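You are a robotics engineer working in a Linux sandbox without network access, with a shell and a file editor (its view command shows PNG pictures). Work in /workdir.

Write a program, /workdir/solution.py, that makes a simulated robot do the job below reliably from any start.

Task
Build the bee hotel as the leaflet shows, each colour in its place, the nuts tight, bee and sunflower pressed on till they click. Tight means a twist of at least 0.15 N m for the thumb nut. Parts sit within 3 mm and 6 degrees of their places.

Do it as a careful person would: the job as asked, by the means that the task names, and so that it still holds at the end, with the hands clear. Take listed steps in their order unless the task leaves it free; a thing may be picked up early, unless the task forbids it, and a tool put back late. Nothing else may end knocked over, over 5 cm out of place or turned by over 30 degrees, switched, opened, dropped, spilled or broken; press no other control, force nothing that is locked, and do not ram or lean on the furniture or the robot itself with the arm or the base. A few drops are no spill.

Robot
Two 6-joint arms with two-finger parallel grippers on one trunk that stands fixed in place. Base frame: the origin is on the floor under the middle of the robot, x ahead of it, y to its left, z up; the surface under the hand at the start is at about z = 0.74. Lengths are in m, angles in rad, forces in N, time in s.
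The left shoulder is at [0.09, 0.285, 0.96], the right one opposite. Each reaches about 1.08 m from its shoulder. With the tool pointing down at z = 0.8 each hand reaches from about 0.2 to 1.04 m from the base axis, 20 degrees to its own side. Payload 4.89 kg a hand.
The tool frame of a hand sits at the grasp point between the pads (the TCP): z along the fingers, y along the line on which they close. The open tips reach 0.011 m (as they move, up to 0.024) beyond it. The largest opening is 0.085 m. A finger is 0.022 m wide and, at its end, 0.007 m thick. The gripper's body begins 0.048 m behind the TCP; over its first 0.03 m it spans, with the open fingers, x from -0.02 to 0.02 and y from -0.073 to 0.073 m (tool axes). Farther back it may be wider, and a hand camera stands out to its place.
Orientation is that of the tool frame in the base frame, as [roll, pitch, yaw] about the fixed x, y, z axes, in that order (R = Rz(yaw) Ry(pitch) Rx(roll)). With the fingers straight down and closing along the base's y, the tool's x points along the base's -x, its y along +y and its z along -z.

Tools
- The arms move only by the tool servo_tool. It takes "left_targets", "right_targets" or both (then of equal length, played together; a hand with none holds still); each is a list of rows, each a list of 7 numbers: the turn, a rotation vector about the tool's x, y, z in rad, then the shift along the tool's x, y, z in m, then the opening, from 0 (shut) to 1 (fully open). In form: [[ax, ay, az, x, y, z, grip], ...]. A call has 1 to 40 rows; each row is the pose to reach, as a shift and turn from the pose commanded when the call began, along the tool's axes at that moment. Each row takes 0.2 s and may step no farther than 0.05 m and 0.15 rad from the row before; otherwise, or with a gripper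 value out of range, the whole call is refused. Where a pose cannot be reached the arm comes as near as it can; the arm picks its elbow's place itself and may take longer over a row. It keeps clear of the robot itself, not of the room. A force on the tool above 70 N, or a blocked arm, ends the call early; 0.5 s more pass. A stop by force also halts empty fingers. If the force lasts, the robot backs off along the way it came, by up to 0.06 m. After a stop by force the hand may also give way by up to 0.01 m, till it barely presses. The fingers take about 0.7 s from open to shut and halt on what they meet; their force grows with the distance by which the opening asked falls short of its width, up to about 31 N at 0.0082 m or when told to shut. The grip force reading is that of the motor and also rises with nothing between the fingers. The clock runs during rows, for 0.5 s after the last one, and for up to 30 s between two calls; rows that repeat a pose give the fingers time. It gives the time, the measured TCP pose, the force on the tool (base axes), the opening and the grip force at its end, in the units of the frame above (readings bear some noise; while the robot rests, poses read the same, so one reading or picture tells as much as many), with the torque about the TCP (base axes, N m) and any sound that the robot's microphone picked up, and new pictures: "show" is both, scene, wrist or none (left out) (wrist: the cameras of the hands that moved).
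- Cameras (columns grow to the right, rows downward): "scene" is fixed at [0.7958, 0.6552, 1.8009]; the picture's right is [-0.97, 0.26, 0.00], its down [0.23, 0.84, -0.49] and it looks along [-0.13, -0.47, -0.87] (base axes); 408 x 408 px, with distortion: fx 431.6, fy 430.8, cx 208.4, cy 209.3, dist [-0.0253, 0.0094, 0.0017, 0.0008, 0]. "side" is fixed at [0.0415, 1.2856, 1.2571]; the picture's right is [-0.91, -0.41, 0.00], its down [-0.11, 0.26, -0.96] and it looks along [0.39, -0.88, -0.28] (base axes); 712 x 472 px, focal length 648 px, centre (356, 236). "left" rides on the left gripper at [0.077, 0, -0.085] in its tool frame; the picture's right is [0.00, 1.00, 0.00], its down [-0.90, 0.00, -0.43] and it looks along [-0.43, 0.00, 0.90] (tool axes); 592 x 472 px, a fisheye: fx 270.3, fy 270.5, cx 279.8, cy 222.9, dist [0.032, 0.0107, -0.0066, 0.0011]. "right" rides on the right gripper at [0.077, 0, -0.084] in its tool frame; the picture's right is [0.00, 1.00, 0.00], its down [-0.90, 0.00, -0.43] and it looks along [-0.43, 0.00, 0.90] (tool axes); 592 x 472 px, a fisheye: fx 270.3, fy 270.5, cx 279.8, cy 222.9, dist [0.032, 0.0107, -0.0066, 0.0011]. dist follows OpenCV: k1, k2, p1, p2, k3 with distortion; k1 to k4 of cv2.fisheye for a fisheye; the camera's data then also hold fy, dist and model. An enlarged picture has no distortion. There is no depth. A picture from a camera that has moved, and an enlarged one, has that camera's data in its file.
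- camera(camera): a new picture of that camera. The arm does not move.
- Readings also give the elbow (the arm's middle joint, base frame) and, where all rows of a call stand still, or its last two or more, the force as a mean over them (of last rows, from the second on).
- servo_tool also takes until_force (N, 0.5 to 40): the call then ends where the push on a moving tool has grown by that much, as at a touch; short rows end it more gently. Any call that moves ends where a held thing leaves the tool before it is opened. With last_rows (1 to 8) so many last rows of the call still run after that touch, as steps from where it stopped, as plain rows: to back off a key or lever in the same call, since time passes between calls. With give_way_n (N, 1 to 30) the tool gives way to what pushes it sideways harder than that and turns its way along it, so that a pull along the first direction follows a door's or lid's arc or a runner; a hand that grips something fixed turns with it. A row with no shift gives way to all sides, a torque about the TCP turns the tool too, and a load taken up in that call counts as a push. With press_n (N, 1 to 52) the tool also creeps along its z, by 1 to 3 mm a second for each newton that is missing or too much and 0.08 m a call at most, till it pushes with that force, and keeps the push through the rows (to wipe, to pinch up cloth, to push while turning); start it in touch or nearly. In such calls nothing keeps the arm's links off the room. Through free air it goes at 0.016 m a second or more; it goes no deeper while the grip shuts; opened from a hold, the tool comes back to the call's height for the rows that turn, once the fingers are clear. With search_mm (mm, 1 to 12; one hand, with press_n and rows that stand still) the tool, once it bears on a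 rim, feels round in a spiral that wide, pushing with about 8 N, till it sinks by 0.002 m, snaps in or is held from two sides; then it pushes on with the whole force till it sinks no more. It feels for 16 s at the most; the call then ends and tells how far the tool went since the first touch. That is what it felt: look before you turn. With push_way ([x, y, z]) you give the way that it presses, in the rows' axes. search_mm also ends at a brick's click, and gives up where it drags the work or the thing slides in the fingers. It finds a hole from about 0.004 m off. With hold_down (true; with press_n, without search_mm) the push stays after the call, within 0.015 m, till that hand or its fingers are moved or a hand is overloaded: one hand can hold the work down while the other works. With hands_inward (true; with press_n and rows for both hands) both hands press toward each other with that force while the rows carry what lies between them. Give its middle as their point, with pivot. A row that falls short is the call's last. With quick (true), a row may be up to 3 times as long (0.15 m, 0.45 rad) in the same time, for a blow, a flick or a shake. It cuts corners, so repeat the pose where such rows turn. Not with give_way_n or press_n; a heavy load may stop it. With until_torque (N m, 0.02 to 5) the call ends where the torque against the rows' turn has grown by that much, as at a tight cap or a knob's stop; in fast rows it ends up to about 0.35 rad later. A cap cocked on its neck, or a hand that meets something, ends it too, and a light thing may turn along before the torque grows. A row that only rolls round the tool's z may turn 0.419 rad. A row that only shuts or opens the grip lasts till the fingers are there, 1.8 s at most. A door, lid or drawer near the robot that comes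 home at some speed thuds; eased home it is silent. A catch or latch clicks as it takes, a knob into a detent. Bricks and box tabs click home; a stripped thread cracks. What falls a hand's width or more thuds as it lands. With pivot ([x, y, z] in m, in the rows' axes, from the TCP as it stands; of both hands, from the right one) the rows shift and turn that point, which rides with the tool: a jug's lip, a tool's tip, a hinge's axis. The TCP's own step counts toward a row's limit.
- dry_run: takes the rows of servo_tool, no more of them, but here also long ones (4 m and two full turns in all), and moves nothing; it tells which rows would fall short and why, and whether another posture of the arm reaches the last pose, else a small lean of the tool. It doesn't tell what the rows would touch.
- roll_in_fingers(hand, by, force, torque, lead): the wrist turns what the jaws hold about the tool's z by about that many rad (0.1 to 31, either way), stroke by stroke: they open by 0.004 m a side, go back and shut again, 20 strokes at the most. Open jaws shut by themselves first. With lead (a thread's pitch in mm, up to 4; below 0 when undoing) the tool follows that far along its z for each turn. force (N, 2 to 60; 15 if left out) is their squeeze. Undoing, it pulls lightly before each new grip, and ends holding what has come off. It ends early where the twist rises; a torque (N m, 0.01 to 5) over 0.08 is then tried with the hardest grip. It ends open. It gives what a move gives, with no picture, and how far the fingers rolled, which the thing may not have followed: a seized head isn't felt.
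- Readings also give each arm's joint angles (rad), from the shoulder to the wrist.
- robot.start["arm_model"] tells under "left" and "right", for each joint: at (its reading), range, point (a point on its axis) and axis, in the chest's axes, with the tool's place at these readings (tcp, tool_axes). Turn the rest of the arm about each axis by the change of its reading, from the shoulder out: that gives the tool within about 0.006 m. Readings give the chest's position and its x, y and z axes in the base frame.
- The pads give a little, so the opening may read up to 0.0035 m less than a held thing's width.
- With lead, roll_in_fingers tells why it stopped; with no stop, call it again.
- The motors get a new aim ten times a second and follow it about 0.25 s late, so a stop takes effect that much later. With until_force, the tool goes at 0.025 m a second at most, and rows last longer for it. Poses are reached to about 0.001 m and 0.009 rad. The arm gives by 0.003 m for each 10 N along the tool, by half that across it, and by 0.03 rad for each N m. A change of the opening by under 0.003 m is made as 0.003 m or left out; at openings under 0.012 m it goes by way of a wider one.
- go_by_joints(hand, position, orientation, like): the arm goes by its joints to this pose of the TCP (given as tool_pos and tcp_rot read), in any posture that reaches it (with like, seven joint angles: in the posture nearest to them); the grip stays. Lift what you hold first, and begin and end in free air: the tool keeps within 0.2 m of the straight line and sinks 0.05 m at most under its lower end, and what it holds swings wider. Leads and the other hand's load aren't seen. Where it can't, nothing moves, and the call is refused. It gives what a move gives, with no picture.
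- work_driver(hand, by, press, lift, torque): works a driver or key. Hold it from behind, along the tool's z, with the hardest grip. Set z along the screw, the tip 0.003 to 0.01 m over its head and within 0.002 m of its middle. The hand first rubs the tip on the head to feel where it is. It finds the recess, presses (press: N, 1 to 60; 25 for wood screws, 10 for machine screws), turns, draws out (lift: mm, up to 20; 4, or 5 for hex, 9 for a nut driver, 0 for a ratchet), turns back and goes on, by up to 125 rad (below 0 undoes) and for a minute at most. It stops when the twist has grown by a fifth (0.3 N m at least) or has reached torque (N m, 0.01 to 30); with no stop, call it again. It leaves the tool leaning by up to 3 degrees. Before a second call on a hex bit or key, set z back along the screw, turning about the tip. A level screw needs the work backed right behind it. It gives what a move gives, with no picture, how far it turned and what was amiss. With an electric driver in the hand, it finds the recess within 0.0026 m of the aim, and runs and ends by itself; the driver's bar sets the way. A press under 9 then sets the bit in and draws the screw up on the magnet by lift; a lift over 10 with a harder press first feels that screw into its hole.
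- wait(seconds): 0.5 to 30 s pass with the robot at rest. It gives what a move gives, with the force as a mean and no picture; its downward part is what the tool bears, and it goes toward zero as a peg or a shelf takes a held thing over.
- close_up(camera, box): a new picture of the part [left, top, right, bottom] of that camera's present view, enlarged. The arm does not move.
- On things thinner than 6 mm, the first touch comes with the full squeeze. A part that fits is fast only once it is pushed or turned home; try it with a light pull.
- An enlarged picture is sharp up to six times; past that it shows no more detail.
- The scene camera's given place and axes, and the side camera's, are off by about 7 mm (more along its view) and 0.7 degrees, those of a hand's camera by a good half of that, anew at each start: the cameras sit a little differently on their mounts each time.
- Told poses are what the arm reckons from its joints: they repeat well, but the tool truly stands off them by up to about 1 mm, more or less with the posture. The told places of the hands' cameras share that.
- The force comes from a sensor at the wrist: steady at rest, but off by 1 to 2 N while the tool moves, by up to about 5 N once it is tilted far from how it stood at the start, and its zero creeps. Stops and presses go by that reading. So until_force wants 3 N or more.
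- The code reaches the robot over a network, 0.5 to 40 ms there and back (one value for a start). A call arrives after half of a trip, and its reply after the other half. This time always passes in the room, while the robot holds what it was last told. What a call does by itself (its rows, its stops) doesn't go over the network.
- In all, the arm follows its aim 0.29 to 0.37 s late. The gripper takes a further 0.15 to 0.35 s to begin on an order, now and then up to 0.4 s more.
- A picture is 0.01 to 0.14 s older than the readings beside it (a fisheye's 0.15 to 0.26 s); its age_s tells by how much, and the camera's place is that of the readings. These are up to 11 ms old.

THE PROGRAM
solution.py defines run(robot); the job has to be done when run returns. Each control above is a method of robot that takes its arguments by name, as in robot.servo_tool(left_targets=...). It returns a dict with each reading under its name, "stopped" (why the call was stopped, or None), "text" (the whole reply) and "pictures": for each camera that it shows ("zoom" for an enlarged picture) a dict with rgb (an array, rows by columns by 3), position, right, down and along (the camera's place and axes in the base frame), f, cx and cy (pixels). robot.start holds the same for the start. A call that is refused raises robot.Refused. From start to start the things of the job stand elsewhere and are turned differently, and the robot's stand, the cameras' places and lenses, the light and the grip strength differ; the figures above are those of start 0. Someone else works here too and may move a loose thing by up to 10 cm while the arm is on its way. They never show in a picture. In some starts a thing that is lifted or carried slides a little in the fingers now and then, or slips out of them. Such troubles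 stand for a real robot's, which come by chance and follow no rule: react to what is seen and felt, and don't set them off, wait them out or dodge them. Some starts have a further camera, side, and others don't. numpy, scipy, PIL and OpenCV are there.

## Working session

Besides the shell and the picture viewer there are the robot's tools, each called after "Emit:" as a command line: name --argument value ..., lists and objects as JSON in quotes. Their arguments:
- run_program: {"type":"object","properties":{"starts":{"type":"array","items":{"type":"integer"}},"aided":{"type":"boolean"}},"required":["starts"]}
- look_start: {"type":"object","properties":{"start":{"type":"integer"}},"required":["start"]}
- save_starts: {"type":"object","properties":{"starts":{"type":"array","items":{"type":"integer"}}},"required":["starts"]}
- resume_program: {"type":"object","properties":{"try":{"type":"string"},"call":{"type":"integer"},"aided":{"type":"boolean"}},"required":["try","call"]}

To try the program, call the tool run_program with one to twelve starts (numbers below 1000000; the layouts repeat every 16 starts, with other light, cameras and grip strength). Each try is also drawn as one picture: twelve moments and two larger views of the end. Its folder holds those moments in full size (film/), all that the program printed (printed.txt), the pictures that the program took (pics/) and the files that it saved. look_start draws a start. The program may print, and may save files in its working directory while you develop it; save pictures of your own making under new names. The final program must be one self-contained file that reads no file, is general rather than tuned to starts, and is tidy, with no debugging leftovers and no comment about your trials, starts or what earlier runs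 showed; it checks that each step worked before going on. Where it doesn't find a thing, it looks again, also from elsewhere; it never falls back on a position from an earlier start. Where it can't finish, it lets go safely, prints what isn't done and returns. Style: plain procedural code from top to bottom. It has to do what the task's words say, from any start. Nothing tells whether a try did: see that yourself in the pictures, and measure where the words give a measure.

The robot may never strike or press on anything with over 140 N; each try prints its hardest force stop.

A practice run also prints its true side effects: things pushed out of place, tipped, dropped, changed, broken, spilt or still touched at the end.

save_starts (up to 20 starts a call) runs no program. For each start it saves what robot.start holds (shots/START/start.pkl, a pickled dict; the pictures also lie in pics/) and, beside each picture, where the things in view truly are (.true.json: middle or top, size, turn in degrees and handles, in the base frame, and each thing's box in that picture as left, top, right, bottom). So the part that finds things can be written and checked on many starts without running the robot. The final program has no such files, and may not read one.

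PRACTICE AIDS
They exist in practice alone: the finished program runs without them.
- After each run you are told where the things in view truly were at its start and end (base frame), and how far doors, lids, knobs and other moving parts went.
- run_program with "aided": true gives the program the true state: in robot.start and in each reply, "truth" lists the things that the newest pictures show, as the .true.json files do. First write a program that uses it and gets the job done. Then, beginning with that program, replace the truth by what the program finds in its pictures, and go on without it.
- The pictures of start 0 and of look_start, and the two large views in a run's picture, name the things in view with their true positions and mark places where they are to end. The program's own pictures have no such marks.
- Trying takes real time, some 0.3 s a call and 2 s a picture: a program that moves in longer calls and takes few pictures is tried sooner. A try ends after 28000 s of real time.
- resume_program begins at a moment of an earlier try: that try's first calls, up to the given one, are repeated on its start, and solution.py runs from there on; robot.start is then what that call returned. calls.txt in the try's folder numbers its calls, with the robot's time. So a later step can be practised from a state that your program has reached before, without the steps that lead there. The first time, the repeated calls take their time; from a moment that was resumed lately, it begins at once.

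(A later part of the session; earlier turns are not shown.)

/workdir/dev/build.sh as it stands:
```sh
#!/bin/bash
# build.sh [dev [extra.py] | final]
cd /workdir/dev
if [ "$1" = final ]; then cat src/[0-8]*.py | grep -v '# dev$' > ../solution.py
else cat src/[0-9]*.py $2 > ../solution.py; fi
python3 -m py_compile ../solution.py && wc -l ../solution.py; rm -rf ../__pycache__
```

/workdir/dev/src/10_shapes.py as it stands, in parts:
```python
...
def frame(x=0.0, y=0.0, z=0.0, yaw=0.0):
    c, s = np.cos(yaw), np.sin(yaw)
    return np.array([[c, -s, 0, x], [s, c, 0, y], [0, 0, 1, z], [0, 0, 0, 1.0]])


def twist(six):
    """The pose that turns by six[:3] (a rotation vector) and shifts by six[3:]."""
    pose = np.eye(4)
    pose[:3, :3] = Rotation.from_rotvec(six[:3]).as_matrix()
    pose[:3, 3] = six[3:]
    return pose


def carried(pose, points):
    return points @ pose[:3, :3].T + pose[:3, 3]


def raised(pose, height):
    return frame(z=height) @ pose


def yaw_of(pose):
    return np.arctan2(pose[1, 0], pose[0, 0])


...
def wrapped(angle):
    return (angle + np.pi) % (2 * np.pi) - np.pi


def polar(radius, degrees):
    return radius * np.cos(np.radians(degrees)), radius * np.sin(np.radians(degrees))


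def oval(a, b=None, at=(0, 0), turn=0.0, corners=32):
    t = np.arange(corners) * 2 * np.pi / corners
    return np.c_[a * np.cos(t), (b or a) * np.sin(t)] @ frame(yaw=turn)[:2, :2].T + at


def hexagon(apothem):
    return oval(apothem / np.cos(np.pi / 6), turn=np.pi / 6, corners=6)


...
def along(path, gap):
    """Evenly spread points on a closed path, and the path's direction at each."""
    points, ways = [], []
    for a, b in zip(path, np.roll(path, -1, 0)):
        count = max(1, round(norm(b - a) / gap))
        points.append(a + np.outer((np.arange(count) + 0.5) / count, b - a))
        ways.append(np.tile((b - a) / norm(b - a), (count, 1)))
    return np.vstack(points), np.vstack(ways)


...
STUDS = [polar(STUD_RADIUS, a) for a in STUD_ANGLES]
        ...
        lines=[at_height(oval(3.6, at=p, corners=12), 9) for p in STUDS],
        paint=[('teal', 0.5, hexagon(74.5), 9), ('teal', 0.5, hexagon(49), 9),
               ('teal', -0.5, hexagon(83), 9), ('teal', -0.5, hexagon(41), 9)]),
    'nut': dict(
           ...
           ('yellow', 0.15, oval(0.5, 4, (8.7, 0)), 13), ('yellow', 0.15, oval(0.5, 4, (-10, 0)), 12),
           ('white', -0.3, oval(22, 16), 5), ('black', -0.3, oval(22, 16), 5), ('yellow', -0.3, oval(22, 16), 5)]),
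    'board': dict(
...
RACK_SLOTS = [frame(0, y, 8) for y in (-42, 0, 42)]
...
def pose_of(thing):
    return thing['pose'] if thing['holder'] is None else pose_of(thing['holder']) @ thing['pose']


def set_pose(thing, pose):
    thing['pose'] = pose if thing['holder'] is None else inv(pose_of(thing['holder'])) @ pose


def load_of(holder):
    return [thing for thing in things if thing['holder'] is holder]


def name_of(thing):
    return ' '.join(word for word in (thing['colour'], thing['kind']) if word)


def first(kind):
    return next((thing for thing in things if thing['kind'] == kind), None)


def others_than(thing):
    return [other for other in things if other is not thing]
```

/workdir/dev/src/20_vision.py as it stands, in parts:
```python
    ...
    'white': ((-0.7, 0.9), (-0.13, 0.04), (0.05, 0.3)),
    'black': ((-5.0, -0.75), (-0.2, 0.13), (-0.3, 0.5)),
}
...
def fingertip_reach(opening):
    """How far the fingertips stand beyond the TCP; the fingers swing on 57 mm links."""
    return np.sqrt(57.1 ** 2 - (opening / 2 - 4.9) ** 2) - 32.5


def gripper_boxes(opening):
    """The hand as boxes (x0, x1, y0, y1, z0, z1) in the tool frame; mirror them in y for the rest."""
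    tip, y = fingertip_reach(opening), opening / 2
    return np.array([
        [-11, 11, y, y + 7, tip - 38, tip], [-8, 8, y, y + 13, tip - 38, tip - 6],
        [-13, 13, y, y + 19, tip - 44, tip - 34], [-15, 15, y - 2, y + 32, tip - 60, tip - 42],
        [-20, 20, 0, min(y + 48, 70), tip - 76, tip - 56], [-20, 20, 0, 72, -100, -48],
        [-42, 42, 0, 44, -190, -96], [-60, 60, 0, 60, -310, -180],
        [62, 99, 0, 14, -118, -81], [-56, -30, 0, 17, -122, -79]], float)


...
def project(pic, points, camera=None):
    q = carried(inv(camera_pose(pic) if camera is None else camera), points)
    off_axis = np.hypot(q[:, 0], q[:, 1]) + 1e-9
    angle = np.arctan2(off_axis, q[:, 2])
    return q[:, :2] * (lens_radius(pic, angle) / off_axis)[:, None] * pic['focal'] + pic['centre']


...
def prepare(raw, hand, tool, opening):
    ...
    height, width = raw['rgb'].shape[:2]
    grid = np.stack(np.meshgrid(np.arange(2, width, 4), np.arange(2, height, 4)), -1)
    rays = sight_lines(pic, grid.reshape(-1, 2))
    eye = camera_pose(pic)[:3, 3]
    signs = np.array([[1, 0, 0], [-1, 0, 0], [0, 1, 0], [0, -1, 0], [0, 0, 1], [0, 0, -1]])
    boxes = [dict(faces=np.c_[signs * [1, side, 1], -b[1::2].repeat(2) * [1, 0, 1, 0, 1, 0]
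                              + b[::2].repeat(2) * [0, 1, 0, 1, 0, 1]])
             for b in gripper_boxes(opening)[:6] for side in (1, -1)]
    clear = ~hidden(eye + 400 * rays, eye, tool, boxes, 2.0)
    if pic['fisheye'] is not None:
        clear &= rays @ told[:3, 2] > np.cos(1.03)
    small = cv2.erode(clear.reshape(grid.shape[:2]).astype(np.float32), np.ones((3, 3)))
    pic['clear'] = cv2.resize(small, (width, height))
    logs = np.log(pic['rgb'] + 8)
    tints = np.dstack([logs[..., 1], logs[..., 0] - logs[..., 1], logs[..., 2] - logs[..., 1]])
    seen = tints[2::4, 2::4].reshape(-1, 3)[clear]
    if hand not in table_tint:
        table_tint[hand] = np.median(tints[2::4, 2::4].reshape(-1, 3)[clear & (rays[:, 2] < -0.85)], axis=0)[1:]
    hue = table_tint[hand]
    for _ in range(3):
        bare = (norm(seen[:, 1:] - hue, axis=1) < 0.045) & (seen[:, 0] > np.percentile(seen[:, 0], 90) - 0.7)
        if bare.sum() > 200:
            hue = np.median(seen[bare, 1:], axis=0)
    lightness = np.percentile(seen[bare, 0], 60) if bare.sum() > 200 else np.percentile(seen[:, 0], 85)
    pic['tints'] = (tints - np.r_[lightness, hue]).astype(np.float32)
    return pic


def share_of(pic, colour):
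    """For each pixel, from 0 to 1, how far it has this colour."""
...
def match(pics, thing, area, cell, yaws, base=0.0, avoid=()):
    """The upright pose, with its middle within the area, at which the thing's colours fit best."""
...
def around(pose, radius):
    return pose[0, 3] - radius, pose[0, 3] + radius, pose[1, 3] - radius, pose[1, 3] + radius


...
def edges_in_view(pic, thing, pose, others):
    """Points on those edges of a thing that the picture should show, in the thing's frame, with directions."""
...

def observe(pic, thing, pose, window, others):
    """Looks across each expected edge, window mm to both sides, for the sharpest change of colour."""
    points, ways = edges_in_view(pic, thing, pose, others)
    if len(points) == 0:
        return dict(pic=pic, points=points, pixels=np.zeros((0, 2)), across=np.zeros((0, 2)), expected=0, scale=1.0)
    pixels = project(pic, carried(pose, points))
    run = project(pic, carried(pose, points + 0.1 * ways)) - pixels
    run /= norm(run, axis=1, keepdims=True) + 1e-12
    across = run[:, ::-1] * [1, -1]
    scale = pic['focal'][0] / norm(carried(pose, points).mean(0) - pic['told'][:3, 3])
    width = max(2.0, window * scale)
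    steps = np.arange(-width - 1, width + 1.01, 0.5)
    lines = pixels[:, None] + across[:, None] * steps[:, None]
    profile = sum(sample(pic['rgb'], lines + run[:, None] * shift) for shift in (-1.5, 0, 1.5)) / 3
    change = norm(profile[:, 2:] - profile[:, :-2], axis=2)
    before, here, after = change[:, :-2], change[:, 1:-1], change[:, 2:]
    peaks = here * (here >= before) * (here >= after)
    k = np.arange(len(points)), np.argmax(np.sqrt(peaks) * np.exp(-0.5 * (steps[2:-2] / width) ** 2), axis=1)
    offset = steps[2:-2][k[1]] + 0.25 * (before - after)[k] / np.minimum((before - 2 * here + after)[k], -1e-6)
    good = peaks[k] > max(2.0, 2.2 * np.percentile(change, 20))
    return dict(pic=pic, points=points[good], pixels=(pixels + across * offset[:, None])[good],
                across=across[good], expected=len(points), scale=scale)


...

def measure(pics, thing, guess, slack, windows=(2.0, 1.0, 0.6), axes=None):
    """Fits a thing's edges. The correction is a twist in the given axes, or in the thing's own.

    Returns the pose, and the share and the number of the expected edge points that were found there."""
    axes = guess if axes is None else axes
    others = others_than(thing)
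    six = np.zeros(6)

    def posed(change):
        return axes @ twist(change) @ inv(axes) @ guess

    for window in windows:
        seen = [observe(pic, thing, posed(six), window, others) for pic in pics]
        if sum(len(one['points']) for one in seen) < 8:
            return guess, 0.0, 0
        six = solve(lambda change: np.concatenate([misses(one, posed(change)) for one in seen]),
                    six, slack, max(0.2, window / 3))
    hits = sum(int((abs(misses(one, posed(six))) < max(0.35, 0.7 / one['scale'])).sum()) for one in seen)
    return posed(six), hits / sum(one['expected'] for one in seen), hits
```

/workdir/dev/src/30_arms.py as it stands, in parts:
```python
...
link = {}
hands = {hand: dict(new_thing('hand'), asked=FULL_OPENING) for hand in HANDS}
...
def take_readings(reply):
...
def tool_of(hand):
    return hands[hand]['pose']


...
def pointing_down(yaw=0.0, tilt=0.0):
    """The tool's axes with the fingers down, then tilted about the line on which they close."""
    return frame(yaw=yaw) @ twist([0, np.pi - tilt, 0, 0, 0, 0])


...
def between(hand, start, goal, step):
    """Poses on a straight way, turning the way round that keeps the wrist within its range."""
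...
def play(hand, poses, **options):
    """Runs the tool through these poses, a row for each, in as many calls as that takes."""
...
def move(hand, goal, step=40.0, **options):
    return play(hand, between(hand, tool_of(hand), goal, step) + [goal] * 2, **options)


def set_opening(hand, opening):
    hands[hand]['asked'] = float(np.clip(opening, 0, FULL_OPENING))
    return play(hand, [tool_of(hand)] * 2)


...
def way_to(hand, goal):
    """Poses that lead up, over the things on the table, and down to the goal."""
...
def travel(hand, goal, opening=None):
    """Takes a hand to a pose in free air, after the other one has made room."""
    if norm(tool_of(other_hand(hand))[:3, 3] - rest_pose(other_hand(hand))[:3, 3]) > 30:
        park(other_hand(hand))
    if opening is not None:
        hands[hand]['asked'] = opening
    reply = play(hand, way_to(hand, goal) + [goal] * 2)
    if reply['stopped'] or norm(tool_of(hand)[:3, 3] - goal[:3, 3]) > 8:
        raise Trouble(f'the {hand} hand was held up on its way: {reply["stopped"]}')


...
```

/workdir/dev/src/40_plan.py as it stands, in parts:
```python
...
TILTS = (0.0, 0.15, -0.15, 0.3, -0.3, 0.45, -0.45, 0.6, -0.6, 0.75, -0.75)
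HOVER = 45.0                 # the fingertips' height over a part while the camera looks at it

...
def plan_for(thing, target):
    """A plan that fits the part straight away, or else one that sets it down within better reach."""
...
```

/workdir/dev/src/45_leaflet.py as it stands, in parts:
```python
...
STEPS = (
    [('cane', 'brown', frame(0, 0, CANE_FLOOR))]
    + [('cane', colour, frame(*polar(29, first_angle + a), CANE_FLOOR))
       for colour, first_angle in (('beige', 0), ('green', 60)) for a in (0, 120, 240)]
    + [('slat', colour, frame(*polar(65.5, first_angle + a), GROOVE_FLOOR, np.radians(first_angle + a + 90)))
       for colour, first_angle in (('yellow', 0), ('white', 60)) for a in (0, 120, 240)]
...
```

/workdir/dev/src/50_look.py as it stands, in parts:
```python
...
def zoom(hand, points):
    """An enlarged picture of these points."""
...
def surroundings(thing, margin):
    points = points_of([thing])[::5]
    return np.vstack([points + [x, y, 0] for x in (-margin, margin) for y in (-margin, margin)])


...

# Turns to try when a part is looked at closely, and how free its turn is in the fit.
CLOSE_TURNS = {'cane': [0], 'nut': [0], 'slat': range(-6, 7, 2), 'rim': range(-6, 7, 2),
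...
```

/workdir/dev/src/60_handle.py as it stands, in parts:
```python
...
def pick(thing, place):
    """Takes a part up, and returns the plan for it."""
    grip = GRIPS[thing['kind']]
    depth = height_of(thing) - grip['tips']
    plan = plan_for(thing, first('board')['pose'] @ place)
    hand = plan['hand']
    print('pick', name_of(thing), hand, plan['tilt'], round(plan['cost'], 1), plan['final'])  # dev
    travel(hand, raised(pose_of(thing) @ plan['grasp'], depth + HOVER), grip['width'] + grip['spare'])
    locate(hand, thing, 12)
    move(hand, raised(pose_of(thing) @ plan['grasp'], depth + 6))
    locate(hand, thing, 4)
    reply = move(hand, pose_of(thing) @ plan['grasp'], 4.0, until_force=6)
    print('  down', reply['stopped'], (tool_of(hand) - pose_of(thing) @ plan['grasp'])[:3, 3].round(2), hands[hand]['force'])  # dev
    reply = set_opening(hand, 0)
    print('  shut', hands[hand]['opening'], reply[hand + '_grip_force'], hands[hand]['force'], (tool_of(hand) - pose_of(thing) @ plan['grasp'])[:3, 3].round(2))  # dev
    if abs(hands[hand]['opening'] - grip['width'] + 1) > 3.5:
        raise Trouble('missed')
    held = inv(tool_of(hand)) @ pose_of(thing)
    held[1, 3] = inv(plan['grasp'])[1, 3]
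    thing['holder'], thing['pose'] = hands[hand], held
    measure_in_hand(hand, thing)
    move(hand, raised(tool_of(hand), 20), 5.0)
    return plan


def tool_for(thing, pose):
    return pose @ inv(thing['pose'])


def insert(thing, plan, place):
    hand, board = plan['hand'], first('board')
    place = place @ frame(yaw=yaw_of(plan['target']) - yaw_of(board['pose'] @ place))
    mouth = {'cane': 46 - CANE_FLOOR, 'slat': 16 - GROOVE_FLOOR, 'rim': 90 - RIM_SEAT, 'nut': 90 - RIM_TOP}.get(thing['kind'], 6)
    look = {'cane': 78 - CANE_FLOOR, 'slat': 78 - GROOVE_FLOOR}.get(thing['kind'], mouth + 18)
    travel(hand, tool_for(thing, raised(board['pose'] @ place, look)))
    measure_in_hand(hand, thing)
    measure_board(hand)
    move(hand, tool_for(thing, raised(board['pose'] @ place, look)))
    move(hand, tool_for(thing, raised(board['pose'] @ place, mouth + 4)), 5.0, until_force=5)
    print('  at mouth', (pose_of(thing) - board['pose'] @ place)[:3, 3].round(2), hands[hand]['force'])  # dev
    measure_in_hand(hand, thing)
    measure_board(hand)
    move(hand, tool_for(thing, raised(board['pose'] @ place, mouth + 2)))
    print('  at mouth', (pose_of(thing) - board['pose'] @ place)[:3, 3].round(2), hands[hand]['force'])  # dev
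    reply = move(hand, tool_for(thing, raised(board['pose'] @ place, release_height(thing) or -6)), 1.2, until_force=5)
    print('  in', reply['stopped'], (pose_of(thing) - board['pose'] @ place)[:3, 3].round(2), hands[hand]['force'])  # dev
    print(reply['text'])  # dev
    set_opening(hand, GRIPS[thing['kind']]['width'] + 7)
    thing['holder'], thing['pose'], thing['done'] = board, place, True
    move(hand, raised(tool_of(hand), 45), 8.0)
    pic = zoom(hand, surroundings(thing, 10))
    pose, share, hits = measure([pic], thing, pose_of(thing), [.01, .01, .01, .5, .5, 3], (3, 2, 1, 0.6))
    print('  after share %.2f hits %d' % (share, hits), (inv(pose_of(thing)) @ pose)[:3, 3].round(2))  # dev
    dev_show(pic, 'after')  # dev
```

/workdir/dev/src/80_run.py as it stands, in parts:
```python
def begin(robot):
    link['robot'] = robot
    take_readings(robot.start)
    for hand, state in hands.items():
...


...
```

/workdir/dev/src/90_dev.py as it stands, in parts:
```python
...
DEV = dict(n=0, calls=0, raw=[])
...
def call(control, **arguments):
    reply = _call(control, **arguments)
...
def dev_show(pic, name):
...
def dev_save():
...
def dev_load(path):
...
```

View /workdir/pics/s.png

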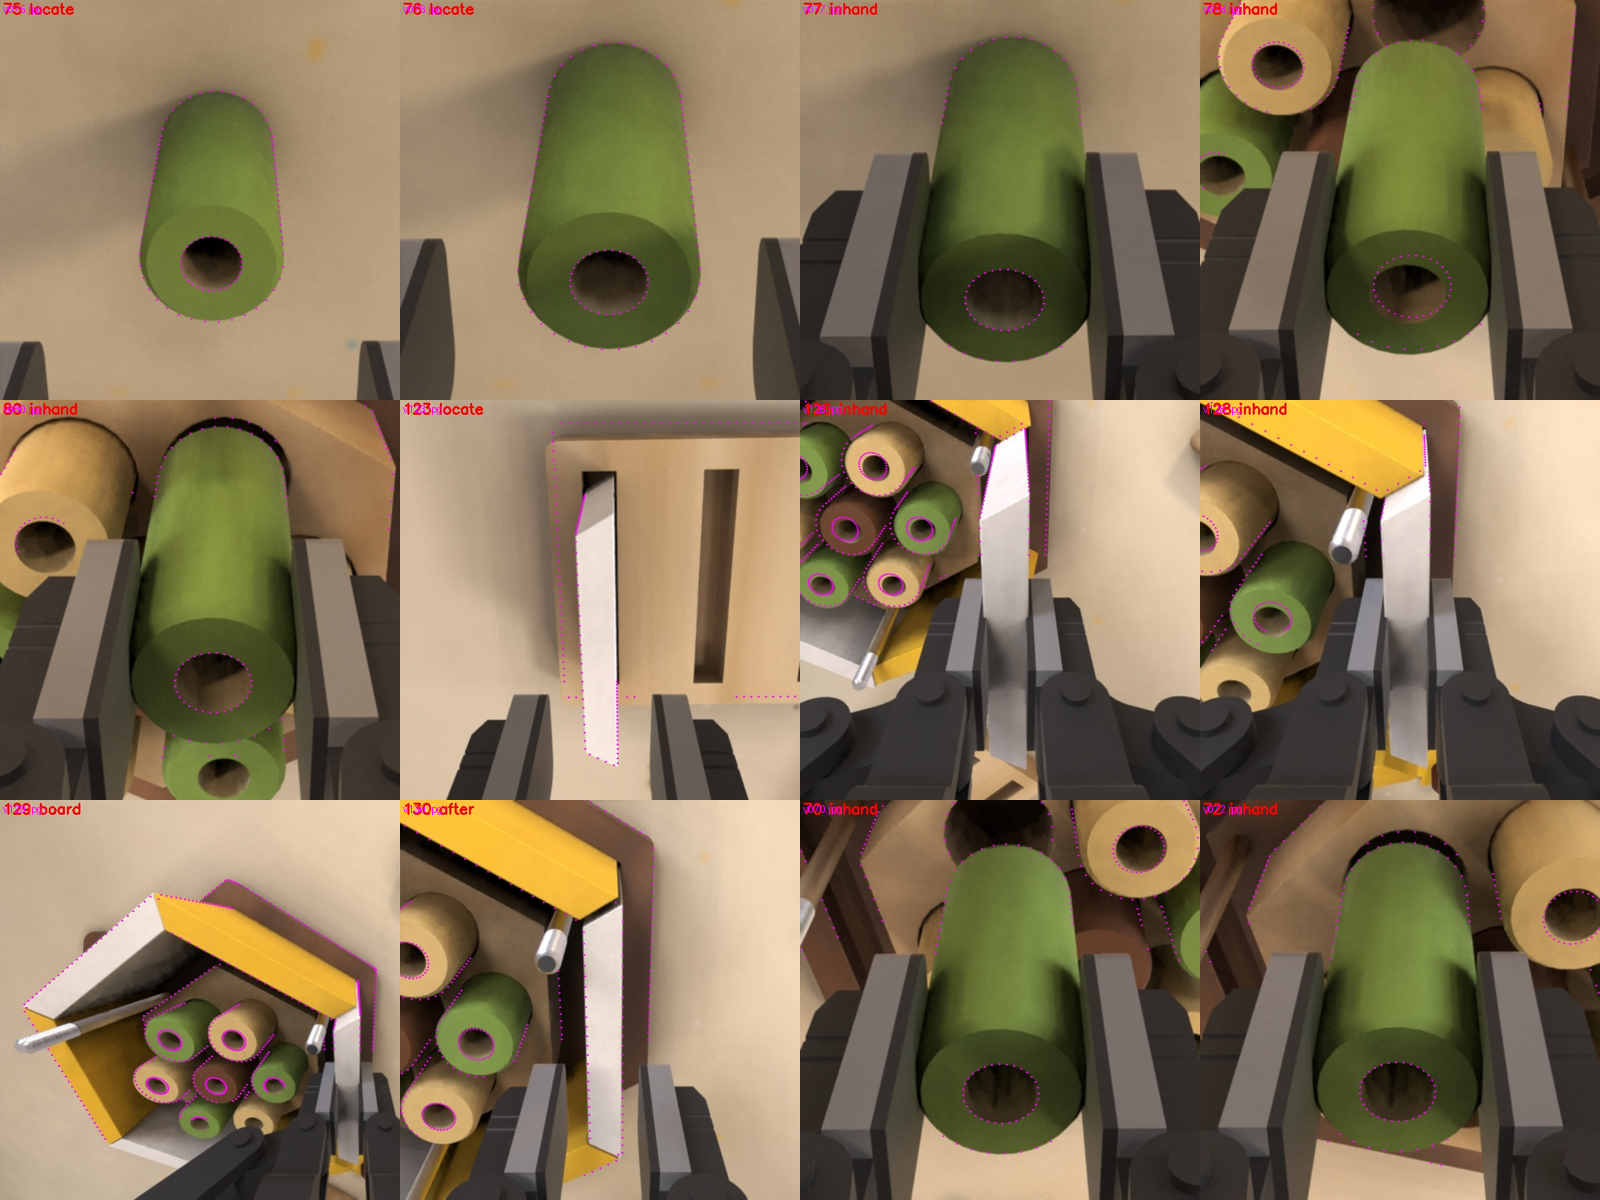

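```bash
cd /workdir; python3 - <<'E'
import pickle, cv2, numpy as np
D=pickle.load(open('runs/006_start0/geo.pkl','rb'))
ims=[cv2.resize(D[n][i]['zoom']['rgb'][...,::-1],(400,400),interpolation=cv2.INTER_AREA) for n,i in (('rim',0),('rim',1),('rim',2),('bee',0),('bee',1),('flower',1),('nut',1),('nut',3))]
cv2.imwrite('pics/s.png',np.vstack([np.hstack(ims[:4]),np.hstack(ims[4:])]))
E
```

```text
(no output)
```

View /workdir/pics/s.png

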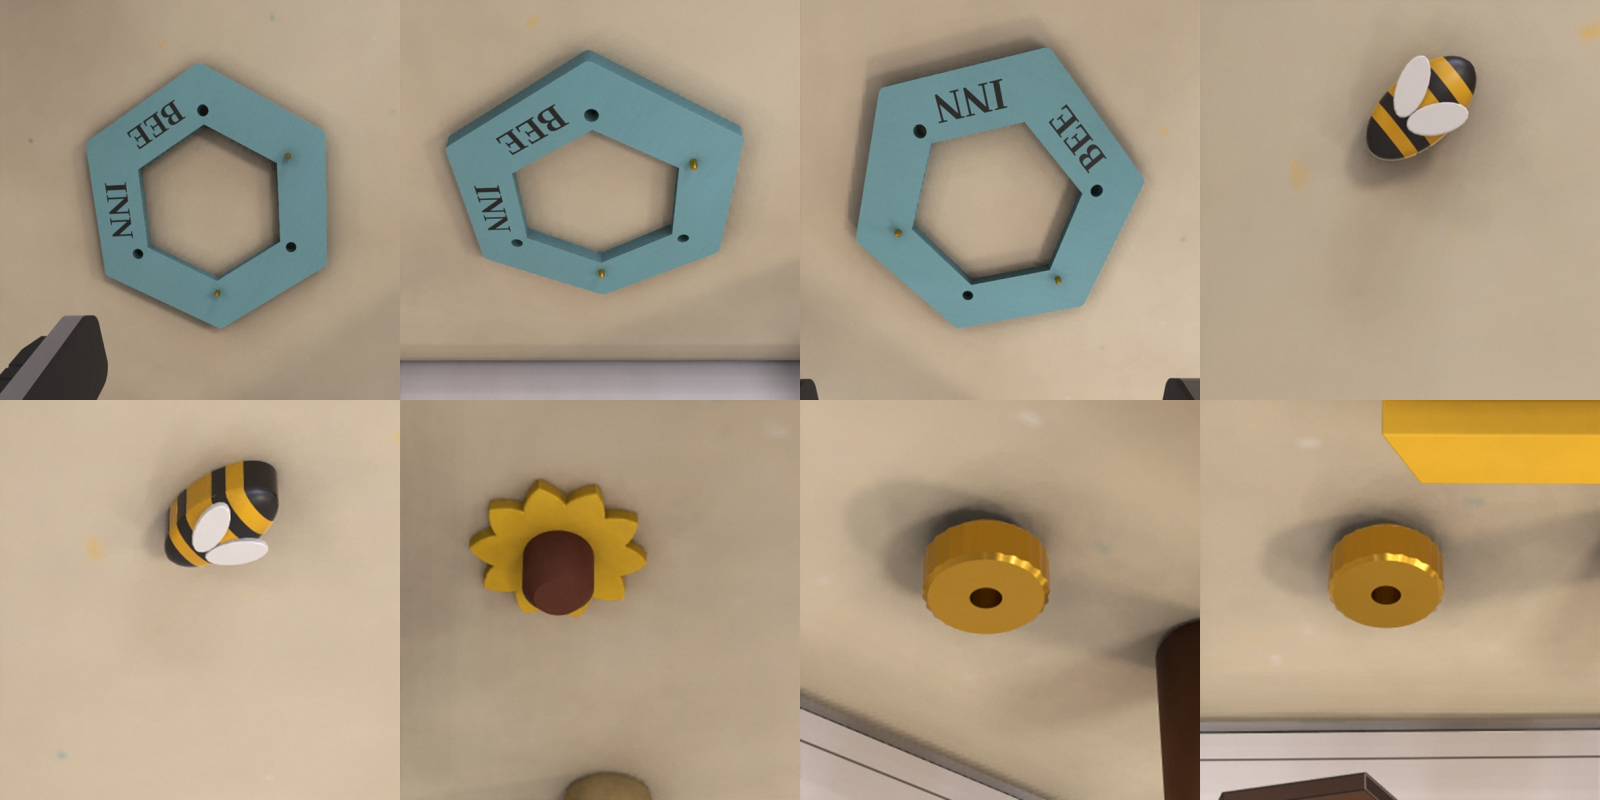

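```bash
cd /workdir/dev; cat > x1.py <<'E'
def run(robot):
    begin(robot)
    h='right'
    move(h, frame(600,-150,900) @ pointing_down(0.3))
    T0=tool_of(h).copy(); cmd=np.zeros(6)
    def step(d, n=1, hold=2, **kw):
        d=np.array(d,float)
        rows=[list(d[:3]*min(k,n)/n)+list(d[3:]*min(k,n)/n/1000)+[1.0] for k in range(1,n+hold+1)]
        call('servo_tool', right_targets=rows, **kw); cmd[:]+=d
        c=inv(T0)@tool_of(h); m=np.r_[Rotation.from_matrix(c[:3,:3]).as_rotvec(), c[:3,3]]
        print(d[3:], n, hold, kw, 'err', ((m-cmd)[:3]*1000).round(1), (m-cmd)[3:].round(2))
    for k in range(3): step([0]*6)
    call('wait', seconds=2); step([0]*6)
    for k in range(4): step([0,0,0,.3,0,0])
    for k in range(4): step([0,0,0,0,-.3,0])
    for k in range(2): step([0,0,0,-1,1,0])
    for k in range(2): step([0,0,0,0,0,5],4)
    for k in range(2): step([0,0,0,0,0,-5],4)
    for k in range(3): step([0,0,0,0,0,5],4,until_force=5)
    for k in range(2): step([0,0,0,0,0,-20],4,6)
    for k in range(2): step([0,0,0,20,0,0],1,6)
    for k in range(2): step([0,0,0,-20,0,0],1,0)
    for k in range(2): step([0]*6)
    for k in range(3): step([0,0,.004,0,0,0])
E
./build.sh dev x1.py
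```

```text
1123 ../solution.py
```

Emit:
run_program --starts '[0]'

```text
start 0: the program ran to its end; ended at 52 s after 34 calls; force stops 0; side effects: none; picture: runs/008_start0/film.png
truly, at the start (base frame, m): hexagon back board middle [0.478, -0.015, 0.785], turned 99.0 degrees; brown bamboo cane middle [0.801, 0.171, 0.767], turned 94.0 degrees; beige bamboo cane middle [0.724, 0.496, 0.767], turned 24.0 degrees; green bamboo cane middle [0.839, 0.285, 0.767], turned -66.0 degrees; beige bamboo cane middle [0.705, 0.413, 0.767], turned 133.0 degrees; green bamboo cane middle [0.452, 0.12, 0.767], turned -70.0 degrees; beige bamboo cane middle [0.739, -0.07, 0.767], turned -67.0 degrees; green bamboo cane middle [0.647, 0.432, 0.767], turned 101.0 degrees; yellow wall slat middle [0.616, 0.15, 0.781], turned -90.0 degrees; yellow wall slat middle [0.658, 0.15, 0.781], turned -90.0 degrees; yellow wall slat middle [0.7, 0.15, 0.781], turned -90.0 degrees; white wall slat middle [0.598, -0.182, 0.781], turned -95.0 degrees; white wall slat middle [0.639, -0.185, 0.781], turned -95.0 degrees; white wall slat middle [0.681, -0.188, 0.781], turned -95.0 degrees; hexagon rim middle [0.889, -0.457, 0.747], turned -28.0 degrees; thumb nut middle [0.806, 0.11, 0.747], turned -76.0 degrees
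truly, at the end (base frame, m): hexagon back board middle [0.478, -0.015, 0.785], turned 99.0 degrees; brown bamboo cane middle [0.801, 0.171, 0.767], turned 94.0 degrees; beige bamboo cane middle [0.724, 0.496, 0.767], turned 24.0 degrees; green bamboo cane middle [0.839, 0.285, 0.767], turned -66.0 degrees; beige bamboo cane middle [0.705, 0.413, 0.767], turned 133.0 degrees; green bamboo cane middle [0.452, 0.12, 0.767], turned -70.0 degrees; beige bamboo cane middle [0.739, -0.07, 0.767], turned -67.0 degrees; green bamboo cane middle [0.647, 0.432, 0.767], turned 101.0 degrees; yellow wall slat middle [0.616, 0.15, 0.781], turned -90.0 degrees; yellow wall slat middle [0.658, 0.15, 0.781], turned -90.0 degrees; yellow wall slat middle [0.7, 0.15, 0.781], turned -90.0 degrees; white wall slat middle [0.598, -0.182, 0.781], turned -95.0 degrees; white wall slat middle [0.639, -0.185, 0.781], turned -95.0 degrees; white wall slat middle [0.681, -0.188, 0.781], turned -95.0 degrees; hexagon rim middle [0.889, -0.457, 0.747], turned -28.0 degrees; thumb nut middle [0.806, 0.11, 0.747], turned -76.0 degrees
[0. 0. 0.] 1 2 {} err [-0.  0.  0.] [ 0.1   0.03 -0.1 ]
[0. 0. 0.] 1 2 {} err [-0.  0.  0.] [ 0.07  0.12 -0.1 ]
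[0. 0. 0.] 1 2 {} err [-0.  0.  0.] [ 0.1   0.03 -0.1 ]
[0. 0. 0.] 1 2 {} err [-0.  0.  0.] [ 0.1   0.03 -0.1 ]
[0.3 0.  0. ] 1 2 {} err [-0.  0.  0.] [-0.2   0.03 -0.1 ]
[0.3 0.  0. ] 1 2 {} err [-0.  0.  0.] [-0.5   0.03 -0.1 ]
[0.3 0.  0. ] 1 2 {} err [-0.  0.  0.] [-0.8   0.03 -0.1 ]
[0.3 0.  0. ] 1 2 {} err [-0.  0.  0.] [-0.05  0.67 -0.  ]
[ 0.  -0.3  0. ] 1 2 {} err [-0.  0.  0.] [0.41 0.17 0.  ]
[ 0.  -0.3  0. ] 1 2 {} err [-0.  0.  0.] [0.51 0.5  0.  ]
[ 0.  -0.3  0. ] 1 2 {} err [-0.  0.  0.] [-0.46  0.19 -0.2 ]
[ 0.  -0.3  0. ] 1 2 {} err [-0.  0.  0.] [-0.46  0.49 -0.2 ]
[-1.  1.  0.] 1 2 {} err [-0.  0.  0.] [-0.1   0.23  0.  ]
[-1.  1.  0.] 1 2 {} err [-0.  0.  0.] [ 0.51  0.16 -0.  ]
[0. 0. 5.] 4 2 {} err [-0.  0.  0.] [ 0.05 -0.07  0.1 ]
[0. 0. 5.] 4 2 {} err [-0.  0.  0.] [ 0.39  0.16 -0.  ]
[ 0.  0. -5.] 4 2 {} err [-0.  0.  0.] [0.33 0.02 0.1 ]
[ 0.  0. -5.] 4 2 {} err [-0.  0.  0.] [ 0.37 -0.09  0.1 ]
[0. 0. 5.] 4 2 {'until_force': 5} err [-0.  0.  0.] [ 0.05 -0.07 -0.  ]
[0. 0. 5.] 4 2 {'until_force': 5} err [-0.  0.  0.] [0.01 0.05 0.3 ]
[0. 0. 5.] 4 2 {'until_force': 5} err [-0.  0.  0.] [ 0.15 -0.1   0.4 ]
[  0.   0. -20.] 4 6 {} err [-0.  0.  0.] [ 0.19 -0.17  0.3 ]
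[  0.   0. -20.] 4 6 {} err [-0.  0.  0.] [ 0.01 -0.2   0.4 ]
[20.  0.  0.] 1 6 {} err [-0.  0.  0.] [ 0.16 -0.07  0.44]
[20.  0.  0.] 1 6 {} err [-0.  0.  0.] [-0.    0.07  0.68]
[-20.   0.   0.] 1 0 {} err [ 0.  2. -0.] [-0.15 -0.06  0.24]
[-20.   0.   0.] 1 0 {} err [-0.  0.  0.] [ 0.27 -0.02  0.3 ]
[0. 0. 0.] 1 2 {} err [-0.  0.  0.] [ 0.33 -0.21  0.5 ]
[0. 0. 0.] 1 2 {} err [-0.  0.  0.] [ 0.33 -0.21  0.5 ]
[0. 0. 0.] 1 2 {} err [-0.  0. -4.] [ 0.33 -0.21  0.5 ]
[0. 0. 0.] 1 2 {} err [-0.  0. -8.] [ 0.33 -0.21  0.5 ]
[0. 0. 0.] 1 2 {} err [-0.  0. -3.] [ 0.33 -0.21  0.5 ]
```

```bash
cd /workdir/dev
python3 - <<'E'
import re
p='src/10_shapes.py'; s=open(p).read()
s=s.replace("count = max(1, round(norm(b - a) / gap))","count = max(1 if len(path) > 6 else 6, round(norm(b - a) / gap))")
s=s.replace("""        paint=[('teal', 0.5, hexagon(74.5), 9), ('teal', 0.5, hexagon(49), 9),
               ('teal', -0.5, hexagon(83), 9), ('teal', -0.5, hexagon(41), 9)]),""",
"""        paint=[('teal', 0.45, hexagon(74.5), 9), ('teal', 0.45, hexagon(49), 9),
               ('teal', -0.5, hexagon(83), 9), ('teal', -0.5, hexagon(41), 9)]
        + [('black', 0.03, oval(16, 3.5, polar(62, a), np.radians(a + 90)), 9) for a in (240, 300)]
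        + [('black', 0.013, oval(1.5, at=p), 9) for p in STUDS]),""")
s=s.replace("""           ('white', -0.3, oval(22, 16), 5), ('black', -0.3, oval(22, 16), 5), ('yellow', -0.3, oval(22, 16), 5)]),""",
"""           ('table', 0.6, oval(23, 17), 8), ('table', -0.6, oval(12, 5), 11), ('yellow', -0.4, oval(1, 3, (13, 0)), 11)]),""")
open(p,'w').write(s)
p='src/20_vision.py'; s=open(p).read()
s=s.replace("'black': ((-5.0, -0.75), (-0.2, 0.13), (-0.3, 0.5)),","'black': ((-5.0, -0.75), (-0.4, 0.13), (-0.3, 0.5)),")
s=s.replace("[-15, 15, y - 2, y + 32, tip - 60, tip - 42],\n        [-20, 20, 0, min(y + 48, 70), tip - 76, tip - 56]","[-15, 15, y, y + 32, tip - 60, tip - 42],\n        [-20, 20, min(y, 10), min(y + 48, 70), tip - 76, tip - 56]")
s=s.replace("tool, boxes, 2.0)","tool, boxes, 1.0)")
s=s.replace('''def observe(pic, thing, pose, window, others):''','''def edge_pixels(pic, pose, points, ways):
    """Where edge points appear, the direction across the edge at each, and the pixels to a mm."""
    pixels = project(pic, carried(pose, points))
    run = project(pic, carried(pose, points + 0.1 * ways)) - pixels
    across = run[:, ::-1] * [1, -1] / (norm(run, axis=1, keepdims=True) + 1e-12)
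    return pixels, across, pic['focal'][0] / norm(carried(pose, points).mean(0) - pic['told'][:3, 3])


def edge_gaps(pic):
    """For eight directions, each pixel's distance from the nearest edge that faces that way."""
    if 'gaps' not in pic:
        smooth = cv2.GaussianBlur(pic['rgb'], (0, 0), 1.0)
        dx, dy = (cv2.Sobel(smooth, cv2.CV_32F, *way, scale=4) for way in ((1, 0), (0, 1)))
        channel = np.hypot(dx, dy).argmax(2)[..., None]
        dx, dy = (np.take_along_axis(slope, channel, 2)[..., 0] for slope in (dx, dy))
        level = max(20.0, 2.5 * float(np.percentile(np.hypot(dx, dy), 35)))
        edges = cv2.Canny(dx.astype(np.int16), dy.astype(np.int16), level, 1.6 * level, L2gradient=True) > 0
        facing = np.arctan2(dy, dx)
        pic['gaps'] = np.array([cv2.distanceTransform(np.uint8(~edges | (abs(np.sin(facing - a)) > 0.33)), cv2.DIST_L2, 3)
                                for a in np.arange(8) * np.pi / 8])
    return pic['gaps']


def search(pic, thing, guess, spans, axes=None):
    """Tries all twists within the spans, and gives the pose whose edges lie best on the picture's."""
    axes = guess if axes is None else axes
    points, ways = edges_in_view(pic, thing, guess, others_than(thing))
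    if len(points) < 8:
        return guess
    points, ways = points[::len(points) // 120 + 1], ways[::len(points) // 120 + 1]
    _, across, scale = edge_pixels(pic, guess, points, ways)
    facing = np.round(np.arctan2(across[:, 1], across[:, 0]) * 8 / np.pi).astype(int) % 8
    local, gaps = carried(inv(axes) @ guess, points), edge_gaps(pic)
    steps = [0.8 / norm(local, axis=1).max()] * 3 + [0.7] * 3
    values = [np.arange(-(span // step), span // step + 1) * step for span, step in zip(spans, steps)]
    turns, shifts = (np.stack(np.meshgrid(*part), -1).reshape(-1, 3) for part in (values[:3], values[3:]))
    best = -np.inf, None
    for turn in turns:
        moved = (carried(twist([*turn, 0, 0, 0]), local) + shifts[:, None]).reshape(-1, 3)
        pixels = project(pic, carried(axes, moved)).round().clip(0, np.array(gaps.shape[:0:-1]) - 1).astype(int)
        gap = gaps[np.tile(facing, len(shifts)), pixels[:, 1], pixels[:, 0]].clip(0, 99).reshape(len(shifts), -1)
        changes = np.c_[np.tile(turn, (len(shifts), 1)), shifts]
        score = np.exp(-0.5 * (gap / max(1.2, 0.45 * scale)) ** 2).mean(1) - 0.03 * norm(changes / np.maximum(spans, 1e-6), axis=1)
        if score.max() > best[0]:
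            best = score.max(), changes[score.argmax()]
    return axes @ twist(best[1]) @ inv(axes) @ guess


def observe(pic, thing, pose, window, others):''')
s=s.replace('''    pixels = project(pic, carried(pose, points))
    run = project(pic, carried(pose, points + 0.1 * ways)) - pixels
    run /= norm(run, axis=1, keepdims=True) + 1e-12
    across = run[:, ::-1] * [1, -1]
    scale = pic['focal'][0] / norm(carried(pose, points).mean(0) - pic['told'][:3, 3])
    width =''','''    pixels, across, scale = edge_pixels(pic, pose, points, ways)
    run = across[:, ::-1] * [-1, 1]
    width =''')
open(p,'w').write(s)
E
cat > lib2.py <<'E'
import glob
for _f in sorted(glob.glob('/workdir/dev/src/[0-9]*.py')): exec(compile(open(_f).read(), _f, 'exec'))
prepare = _prepare
def load(run, n):
    D = dev_load(glob.glob('/workdir/runs/%s*/p%03d.pkl' % (run, n))[0])
    pic = prepare(D['raw'], D['hand'], D['tool'], D['opening']); pic['n'] = n
    return pic
def change_in(axes, a, b):
    c = inv(axes) @ b @ inv(a) @ axes
    return np.r_[Rotation.from_matrix(c[:3, :3]).as_rotvec().round(3), c[:3, 3].round(2)]
E
cat > t4.py <<'E'
exec(open('lib2.py').read())
import re, time, os
os.chdir('/tmp')
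txt=open('/workdir/runs/007_start0/printed.txt').read()
ns=[int(n) for n in re.findall(r'in hand share.*\n\s+\(v(\d+)', txt)]
last=None
for n in ns[-21:]:
    pic=load('007',n); h=pic['hand']; t=load_of(hands[h])[0]; t0=time.time()
    axes = tool_of(h) @ frame(z=fingertip_reach(hands[h]['opening']) - 6)
    g=search(pic,t,pose_of(t),[0,.2,0,8,1,8],axes)
    p,share,hits=measure([pic],t,g,[.004,.03,.004,1,.5,1],(1.2,.8,.5),axes)
    set_pose(t,p); q=t['pose']
    print(n,name_of(t),'%.2f %d'%(share,hits),q[:3,3].round(2),q[:2,2].round(3),'%.1fs'%(time.time()-t0))
E
python3 t4.py
```

```text
77 green cane 1.00 71 [-0.69  0.01 63.3 ] [-0.007 -0.002] 0.5s
78 green cane 1.00 74 [-3.09 -1.31 63.4 ] [-0.008 -0.003] 0.5s
80 green cane 0.97 71 [-3.04 -1.34 62.94] [-0.006 -0.   ] 0.5s
85 yellow slat 0.98 50 [-9.05 -0.48 71.4 ] [0.014 0.004] 0.4s
86 yellow slat 1.00 65 [-9.08 -0.12 71.17] [0.007 0.003] 0.6s
88 yellow slat 1.00 67 [-9.08 -0.01 70.76] [0.02  0.003] 0.6s
93 yellow slat 0.96 50 [-5.63 -0.93 69.78] [ 0.003 -0.005] 0.4s
94 yellow slat 0.99 67 [-5.12 -0.89 70.3 ] [ 0.012 -0.002] 0.6s
96 yellow slat 1.00 67 [-5.67 -0.69 70.2 ] [ 0.008 -0.002] 0.5s
101 yellow slat 1.00 51 [-10.05  -0.86  70.23] [ 0.004 -0.006] 0.4s
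102 yellow slat 0.51 30 [-15.74   0.97  77.06] [ 0.101 -0.005] 0.5s
104 yellow slat 0.28 18 [-15.2    1.3   72.97] [ 0.103 -0.007] 0.5s
109 white slat 1.00 56 [-0.26 -0.02 70.83] [ 0.008 -0.008] 0.5s
110 white slat 0.94 67 [-0.06  0.03 70.68] [ 0.006 -0.006] 0.5s
112 white slat 0.96 23 [-1.27  0.2  71.82] [ 0.019 -0.006] 0.2s
117 white slat 0.98 60 [ 0.33 -1.26 69.12] [ 0.    -0.007] 0.4s
118 white slat 0.93 67 [ 0.57  0.37 70.78] [ 0.01  -0.004] 0.5s
120 white slat 0.85 11 [-6.36  0.43 74.01] [ 0.091 -0.014] 0.2s
125 white slat 1.00 57 [-0.11  0.62 70.47] [ 0.012 -0.008] 0.4s
126 white slat 1.00 71 [ 0.21  0.04 70.64] [ 0.007 -0.005] 0.6s
128 white slat 1.00 23 [-0.75  0.16 70.63] [ 0.011 -0.005] 0.2s
```

```bash
cd /workdir/dev; python3 - <<'E'
p='src/50_look.py'; s=open(p).read()
i=s.index('# Turns to try when a part')
s=s[:i]+'''# The turns, in degrees from the known one, that are tried when a part is looked at closely.
CLOSE_TURNS = {'cane': [0], 'nut': [0], 'slat': range(-6, 7, 2), 'sunflower': range(-18, 18, 4),
               'bee': range(0, 360, 8), 'rim': [a + b for a in range(0, 360, 60) for b in range(-6, 7, 3)]}


def locate(hand, thing, radius):
    """Measures a resting part that should lie within the radius of its known place."""
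    pic = zoom(hand, surroundings(thing, radius))
    known = pose_of(thing)
    base = RACK_SLOTS[0][2, 3] if thing['kind'] == 'slat' and thing['holder'] else 0.0
    turns = np.radians(CLOSE_TURNS[thing['kind']])
    turning = len(turns) > 1
    score, pose = match([pic], thing, around(known, radius), 1.0, yaw_of(known) + turns, base)
    pose = search(pic, thing, pose, [0, 0, 0.06 * turning, 12 if thing['kind'] == 'slat' else 3, 3, 0])
    pose, share, hits = measure([pic], thing, pose, [0, 0, 0.1 * turning, 2, 2, 0.15])
    print('  locate', name_of(thing), 'score %.2f share %.2f hits %d' % (score, share, hits), (pose - known)[:3, 3].round(2), np.degrees(wrapped(yaw_of(pose) - yaw_of(known))).round(1))  # dev
    set_pose(thing, pose)
    dev_show(pic, 'locate')  # dev


def measure_board(hand):
    board = first('board')
    pic = zoom(hand, surroundings(board, 2))
    pose = search(pic, board, board['pose'], [0, 0, 0.025, 4, 4, 0])
    pose, share, hits = measure([pic], board, pose, [.002, .002, .03, 3, 3, 0.7])
    print('  board share %.2f hits %d' % (share, hits), (pose - board['pose'])[:3, 3].round(2), np.degrees(wrapped(yaw_of(pose) - yaw_of(board['pose']))).round(2), pose[:2, 2].round(4))  # dev
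    board['pose'] = pose
    rim = first('rim')
    if rim['holder'] is board:
        pose, share, hits = measure([pic], rim, search(pic, rim, pose_of(rim), [0, 0, 0.02, 3, 3, 0]), [.003, .003, .02, 1, 1, 0.5])
        set_pose(rim, pose)
        print('  rim share %.2f hits %d' % (share, hits), rim['pose'][:3, 3].round(2), np.degrees(yaw_of(rim['pose'])).round(2), rim['pose'][:2, 2].round(4))  # dev
    dev_show(pic, 'board')  # dev


def measure_in_hand(hand, thing):
    pic = zoom(hand, surroundings(thing, 3))
    axes = tool_of(hand) @ frame(z=fingertip_reach(hands[hand]['opening']) - 6)
    pose = search(pic, thing, pose_of(thing), [0, 0.15, 0, 6, 1.5, 6], axes)
    pose, share, hits = measure([pic], thing, pose, [.02 if thing['kind'] == 'rim' else .004, .03, .006, 1, .5, 1], axes=axes)
    change = inv(axes) @ pose @ inv(pose_of(thing)) @ axes
    print('  in hand share %.2f hits %d' % (share, hits), change[:3, 3].round(2), Rotation.from_matrix(change[:3, :3]).as_rotvec().round(4))  # dev
    set_pose(thing, pose)
    dev_show(pic, 'inhand')  # dev


'''
open(p,'w').write(s)
p='src/20_vision.py'; s=open(p).read()
s=s.replace("windows=(2.0, 1.0, 0.6)","windows=(1.2, 0.8, 0.5)")
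open(p,'w').write(s)
p='src/30_arms.py'; s=open(p).read()
s=s.replace("reply = play(hand, way_to(hand, goal) + [goal] * 2)","near = raised(goal, 10)\n    reply = play(hand, way_to(hand, near) + between(hand, near, goal, 5.5) + [goal] * 2)")
open(p,'w').write(s)
p='src/60_handle.py'; s=open(p).read()
s=s.replace('''    plan = plan_for(thing, first('board')['pose'] @ place)
    hand = plan['hand']
    print('pick', name_of(thing), hand, plan['tilt'], round(plan['cost'], 1), plan['final'])  # dev
    travel(hand, raised(pose_of(thing) @ plan['grasp'], depth + HOVER), grip['width'] + grip['spare'])
    locate(hand, thing, 12)
    move(hand, raised(pose_of(thing) @ plan['grasp'], depth + 6))
''','''    for _ in range(3):
        plan = plan_for(thing, first('board')['pose'] @ place)
        hand, known = plan['hand'], pose_of(thing)
        print('pick', name_of(thing), hand, plan['tilt'], round(plan['cost'], 1), plan['final'])  # dev
        travel(hand, raised(known @ plan['grasp'], depth + HOVER), grip['width'] + grip['spare'])
        locate(hand, thing, 12)
        if abs(wrapped(yaw_of(pose_of(thing)) - yaw_of(known))) < 0.35:
            break
    move(hand, raised(pose_of(thing) @ plan['grasp'], depth + 6), 8.0)
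''')
i=s.index('def insert')
s=s[:i]+'''def bring_over(thing, plan, place, look):
    hand, board = plan['hand'], first('board')
    travel(hand, tool_for(thing, raised(board['pose'] @ place, look)))
    measure_in_hand(hand, thing)
    measure_board(hand)


def lower(hand, thing, target, stages, force=5):
    """Lowers a held part toward its place by stages of (height, step); returns the height that it got to."""
    pose = raised(target, pose_of(thing)[2, 3] - target[2, 3])
    poses = [tool_for(thing, pose)]
    for height, step in stages:
        poses += between(hand, poses[-1], tool_for(thing, raised(target, height)), step)
    reply = play(hand, poses, until_force=force)
    print('  lowered', bool(reply['stopped']), (pose_of(thing) - target)[:3, 3].round(2), hands[hand]['force'])  # dev
    return pose_of(thing)[2, 3] - target[2, 3]


'''
open(p,'w').write(s)
p='src/40_plan.py'; s=open(p).read()
s=s.replace("HOVER = 45.0 ","HOVER = 55.0 ")
open(p,'w').write(s)
E
cat > x2.py <<'E'
def show(r):
    print('\n'.join(l for l in r['text'].split('\n') if not l.startswith(('left_', 'right_', 'chest', 'time_s', 'right joints', 'left joints'))), [(k, r[k]) for k in r if 'torque' in k or 'force' in k or 'width' in k])
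def after(hand, thing):
    pic = zoom(hand, surroundings(thing, 10))
    pose = search(pic, thing, pose_of(thing), [0, 0, 0, 1.5, 1.5, 12])
    pose, share, hits = measure([pic], thing, pose, [.01, .01, .01, .5, .5, 3])
    print('  after share %.2f hits %d' % (share, hits), (inv(pose_of(thing)) @ pose)[:3, 3].round(2))
    dev_show(pic, 'after')
def run(robot):
    link['robot'] = robot
    dev_load('/workdir/runs/007_start0/state0323.pkl'); DEV['calls'] = 323; DEV['n'] = 130
    take_readings(robot.start)
    board = first('board')
    kind, colour, place = STEPS[13]
    rim = first('rim'); plan = pick(rim, place); hand = plan['hand']
    bring_over(rim, plan, place, 30)
    lower(hand, rim, board['pose'] @ place, [(21, 4), (14, 1.2), (3, 3), (-4, 1.2)])
    set_opening(hand, 40)
    rim['holder'], rim['pose'], rim['done'] = board, place, True
    move(hand, raised(tool_of(hand), 45), 8.0)
    after(hand, rim)
    dev_save()
    kind, colour, place = STEPS[14]
    nut = first('nut'); plan = pick(nut, place); hand = plan['hand']
    place = place @ frame(yaw=yaw_of(plan['target']) - yaw_of(board['pose'] @ place))
    bring_over(nut, plan, place, 27)
    dev_save()
    lower(hand, nut, board['pose'] @ place, [(12, 4), (-2, 1.0)])
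    measure_in_hand(hand, nut)
    dev_save()
    for k in range(4):
        z = tool_of(hand)[2, 3]
        r = call('roll_in_fingers', hand=hand, by=6.28, lead=1.0, torque=0.2); show(r)
        print('dz', tool_of(hand)[2, 3] - z)
        hands[hand]['asked'] = hands[hand]['opening']
        nut['holder'], nut['pose'] = board, place
        after(hand, nut)
        dev_save()
E
./build.sh dev x2.py
```

```text
1184 ../solution.py
```

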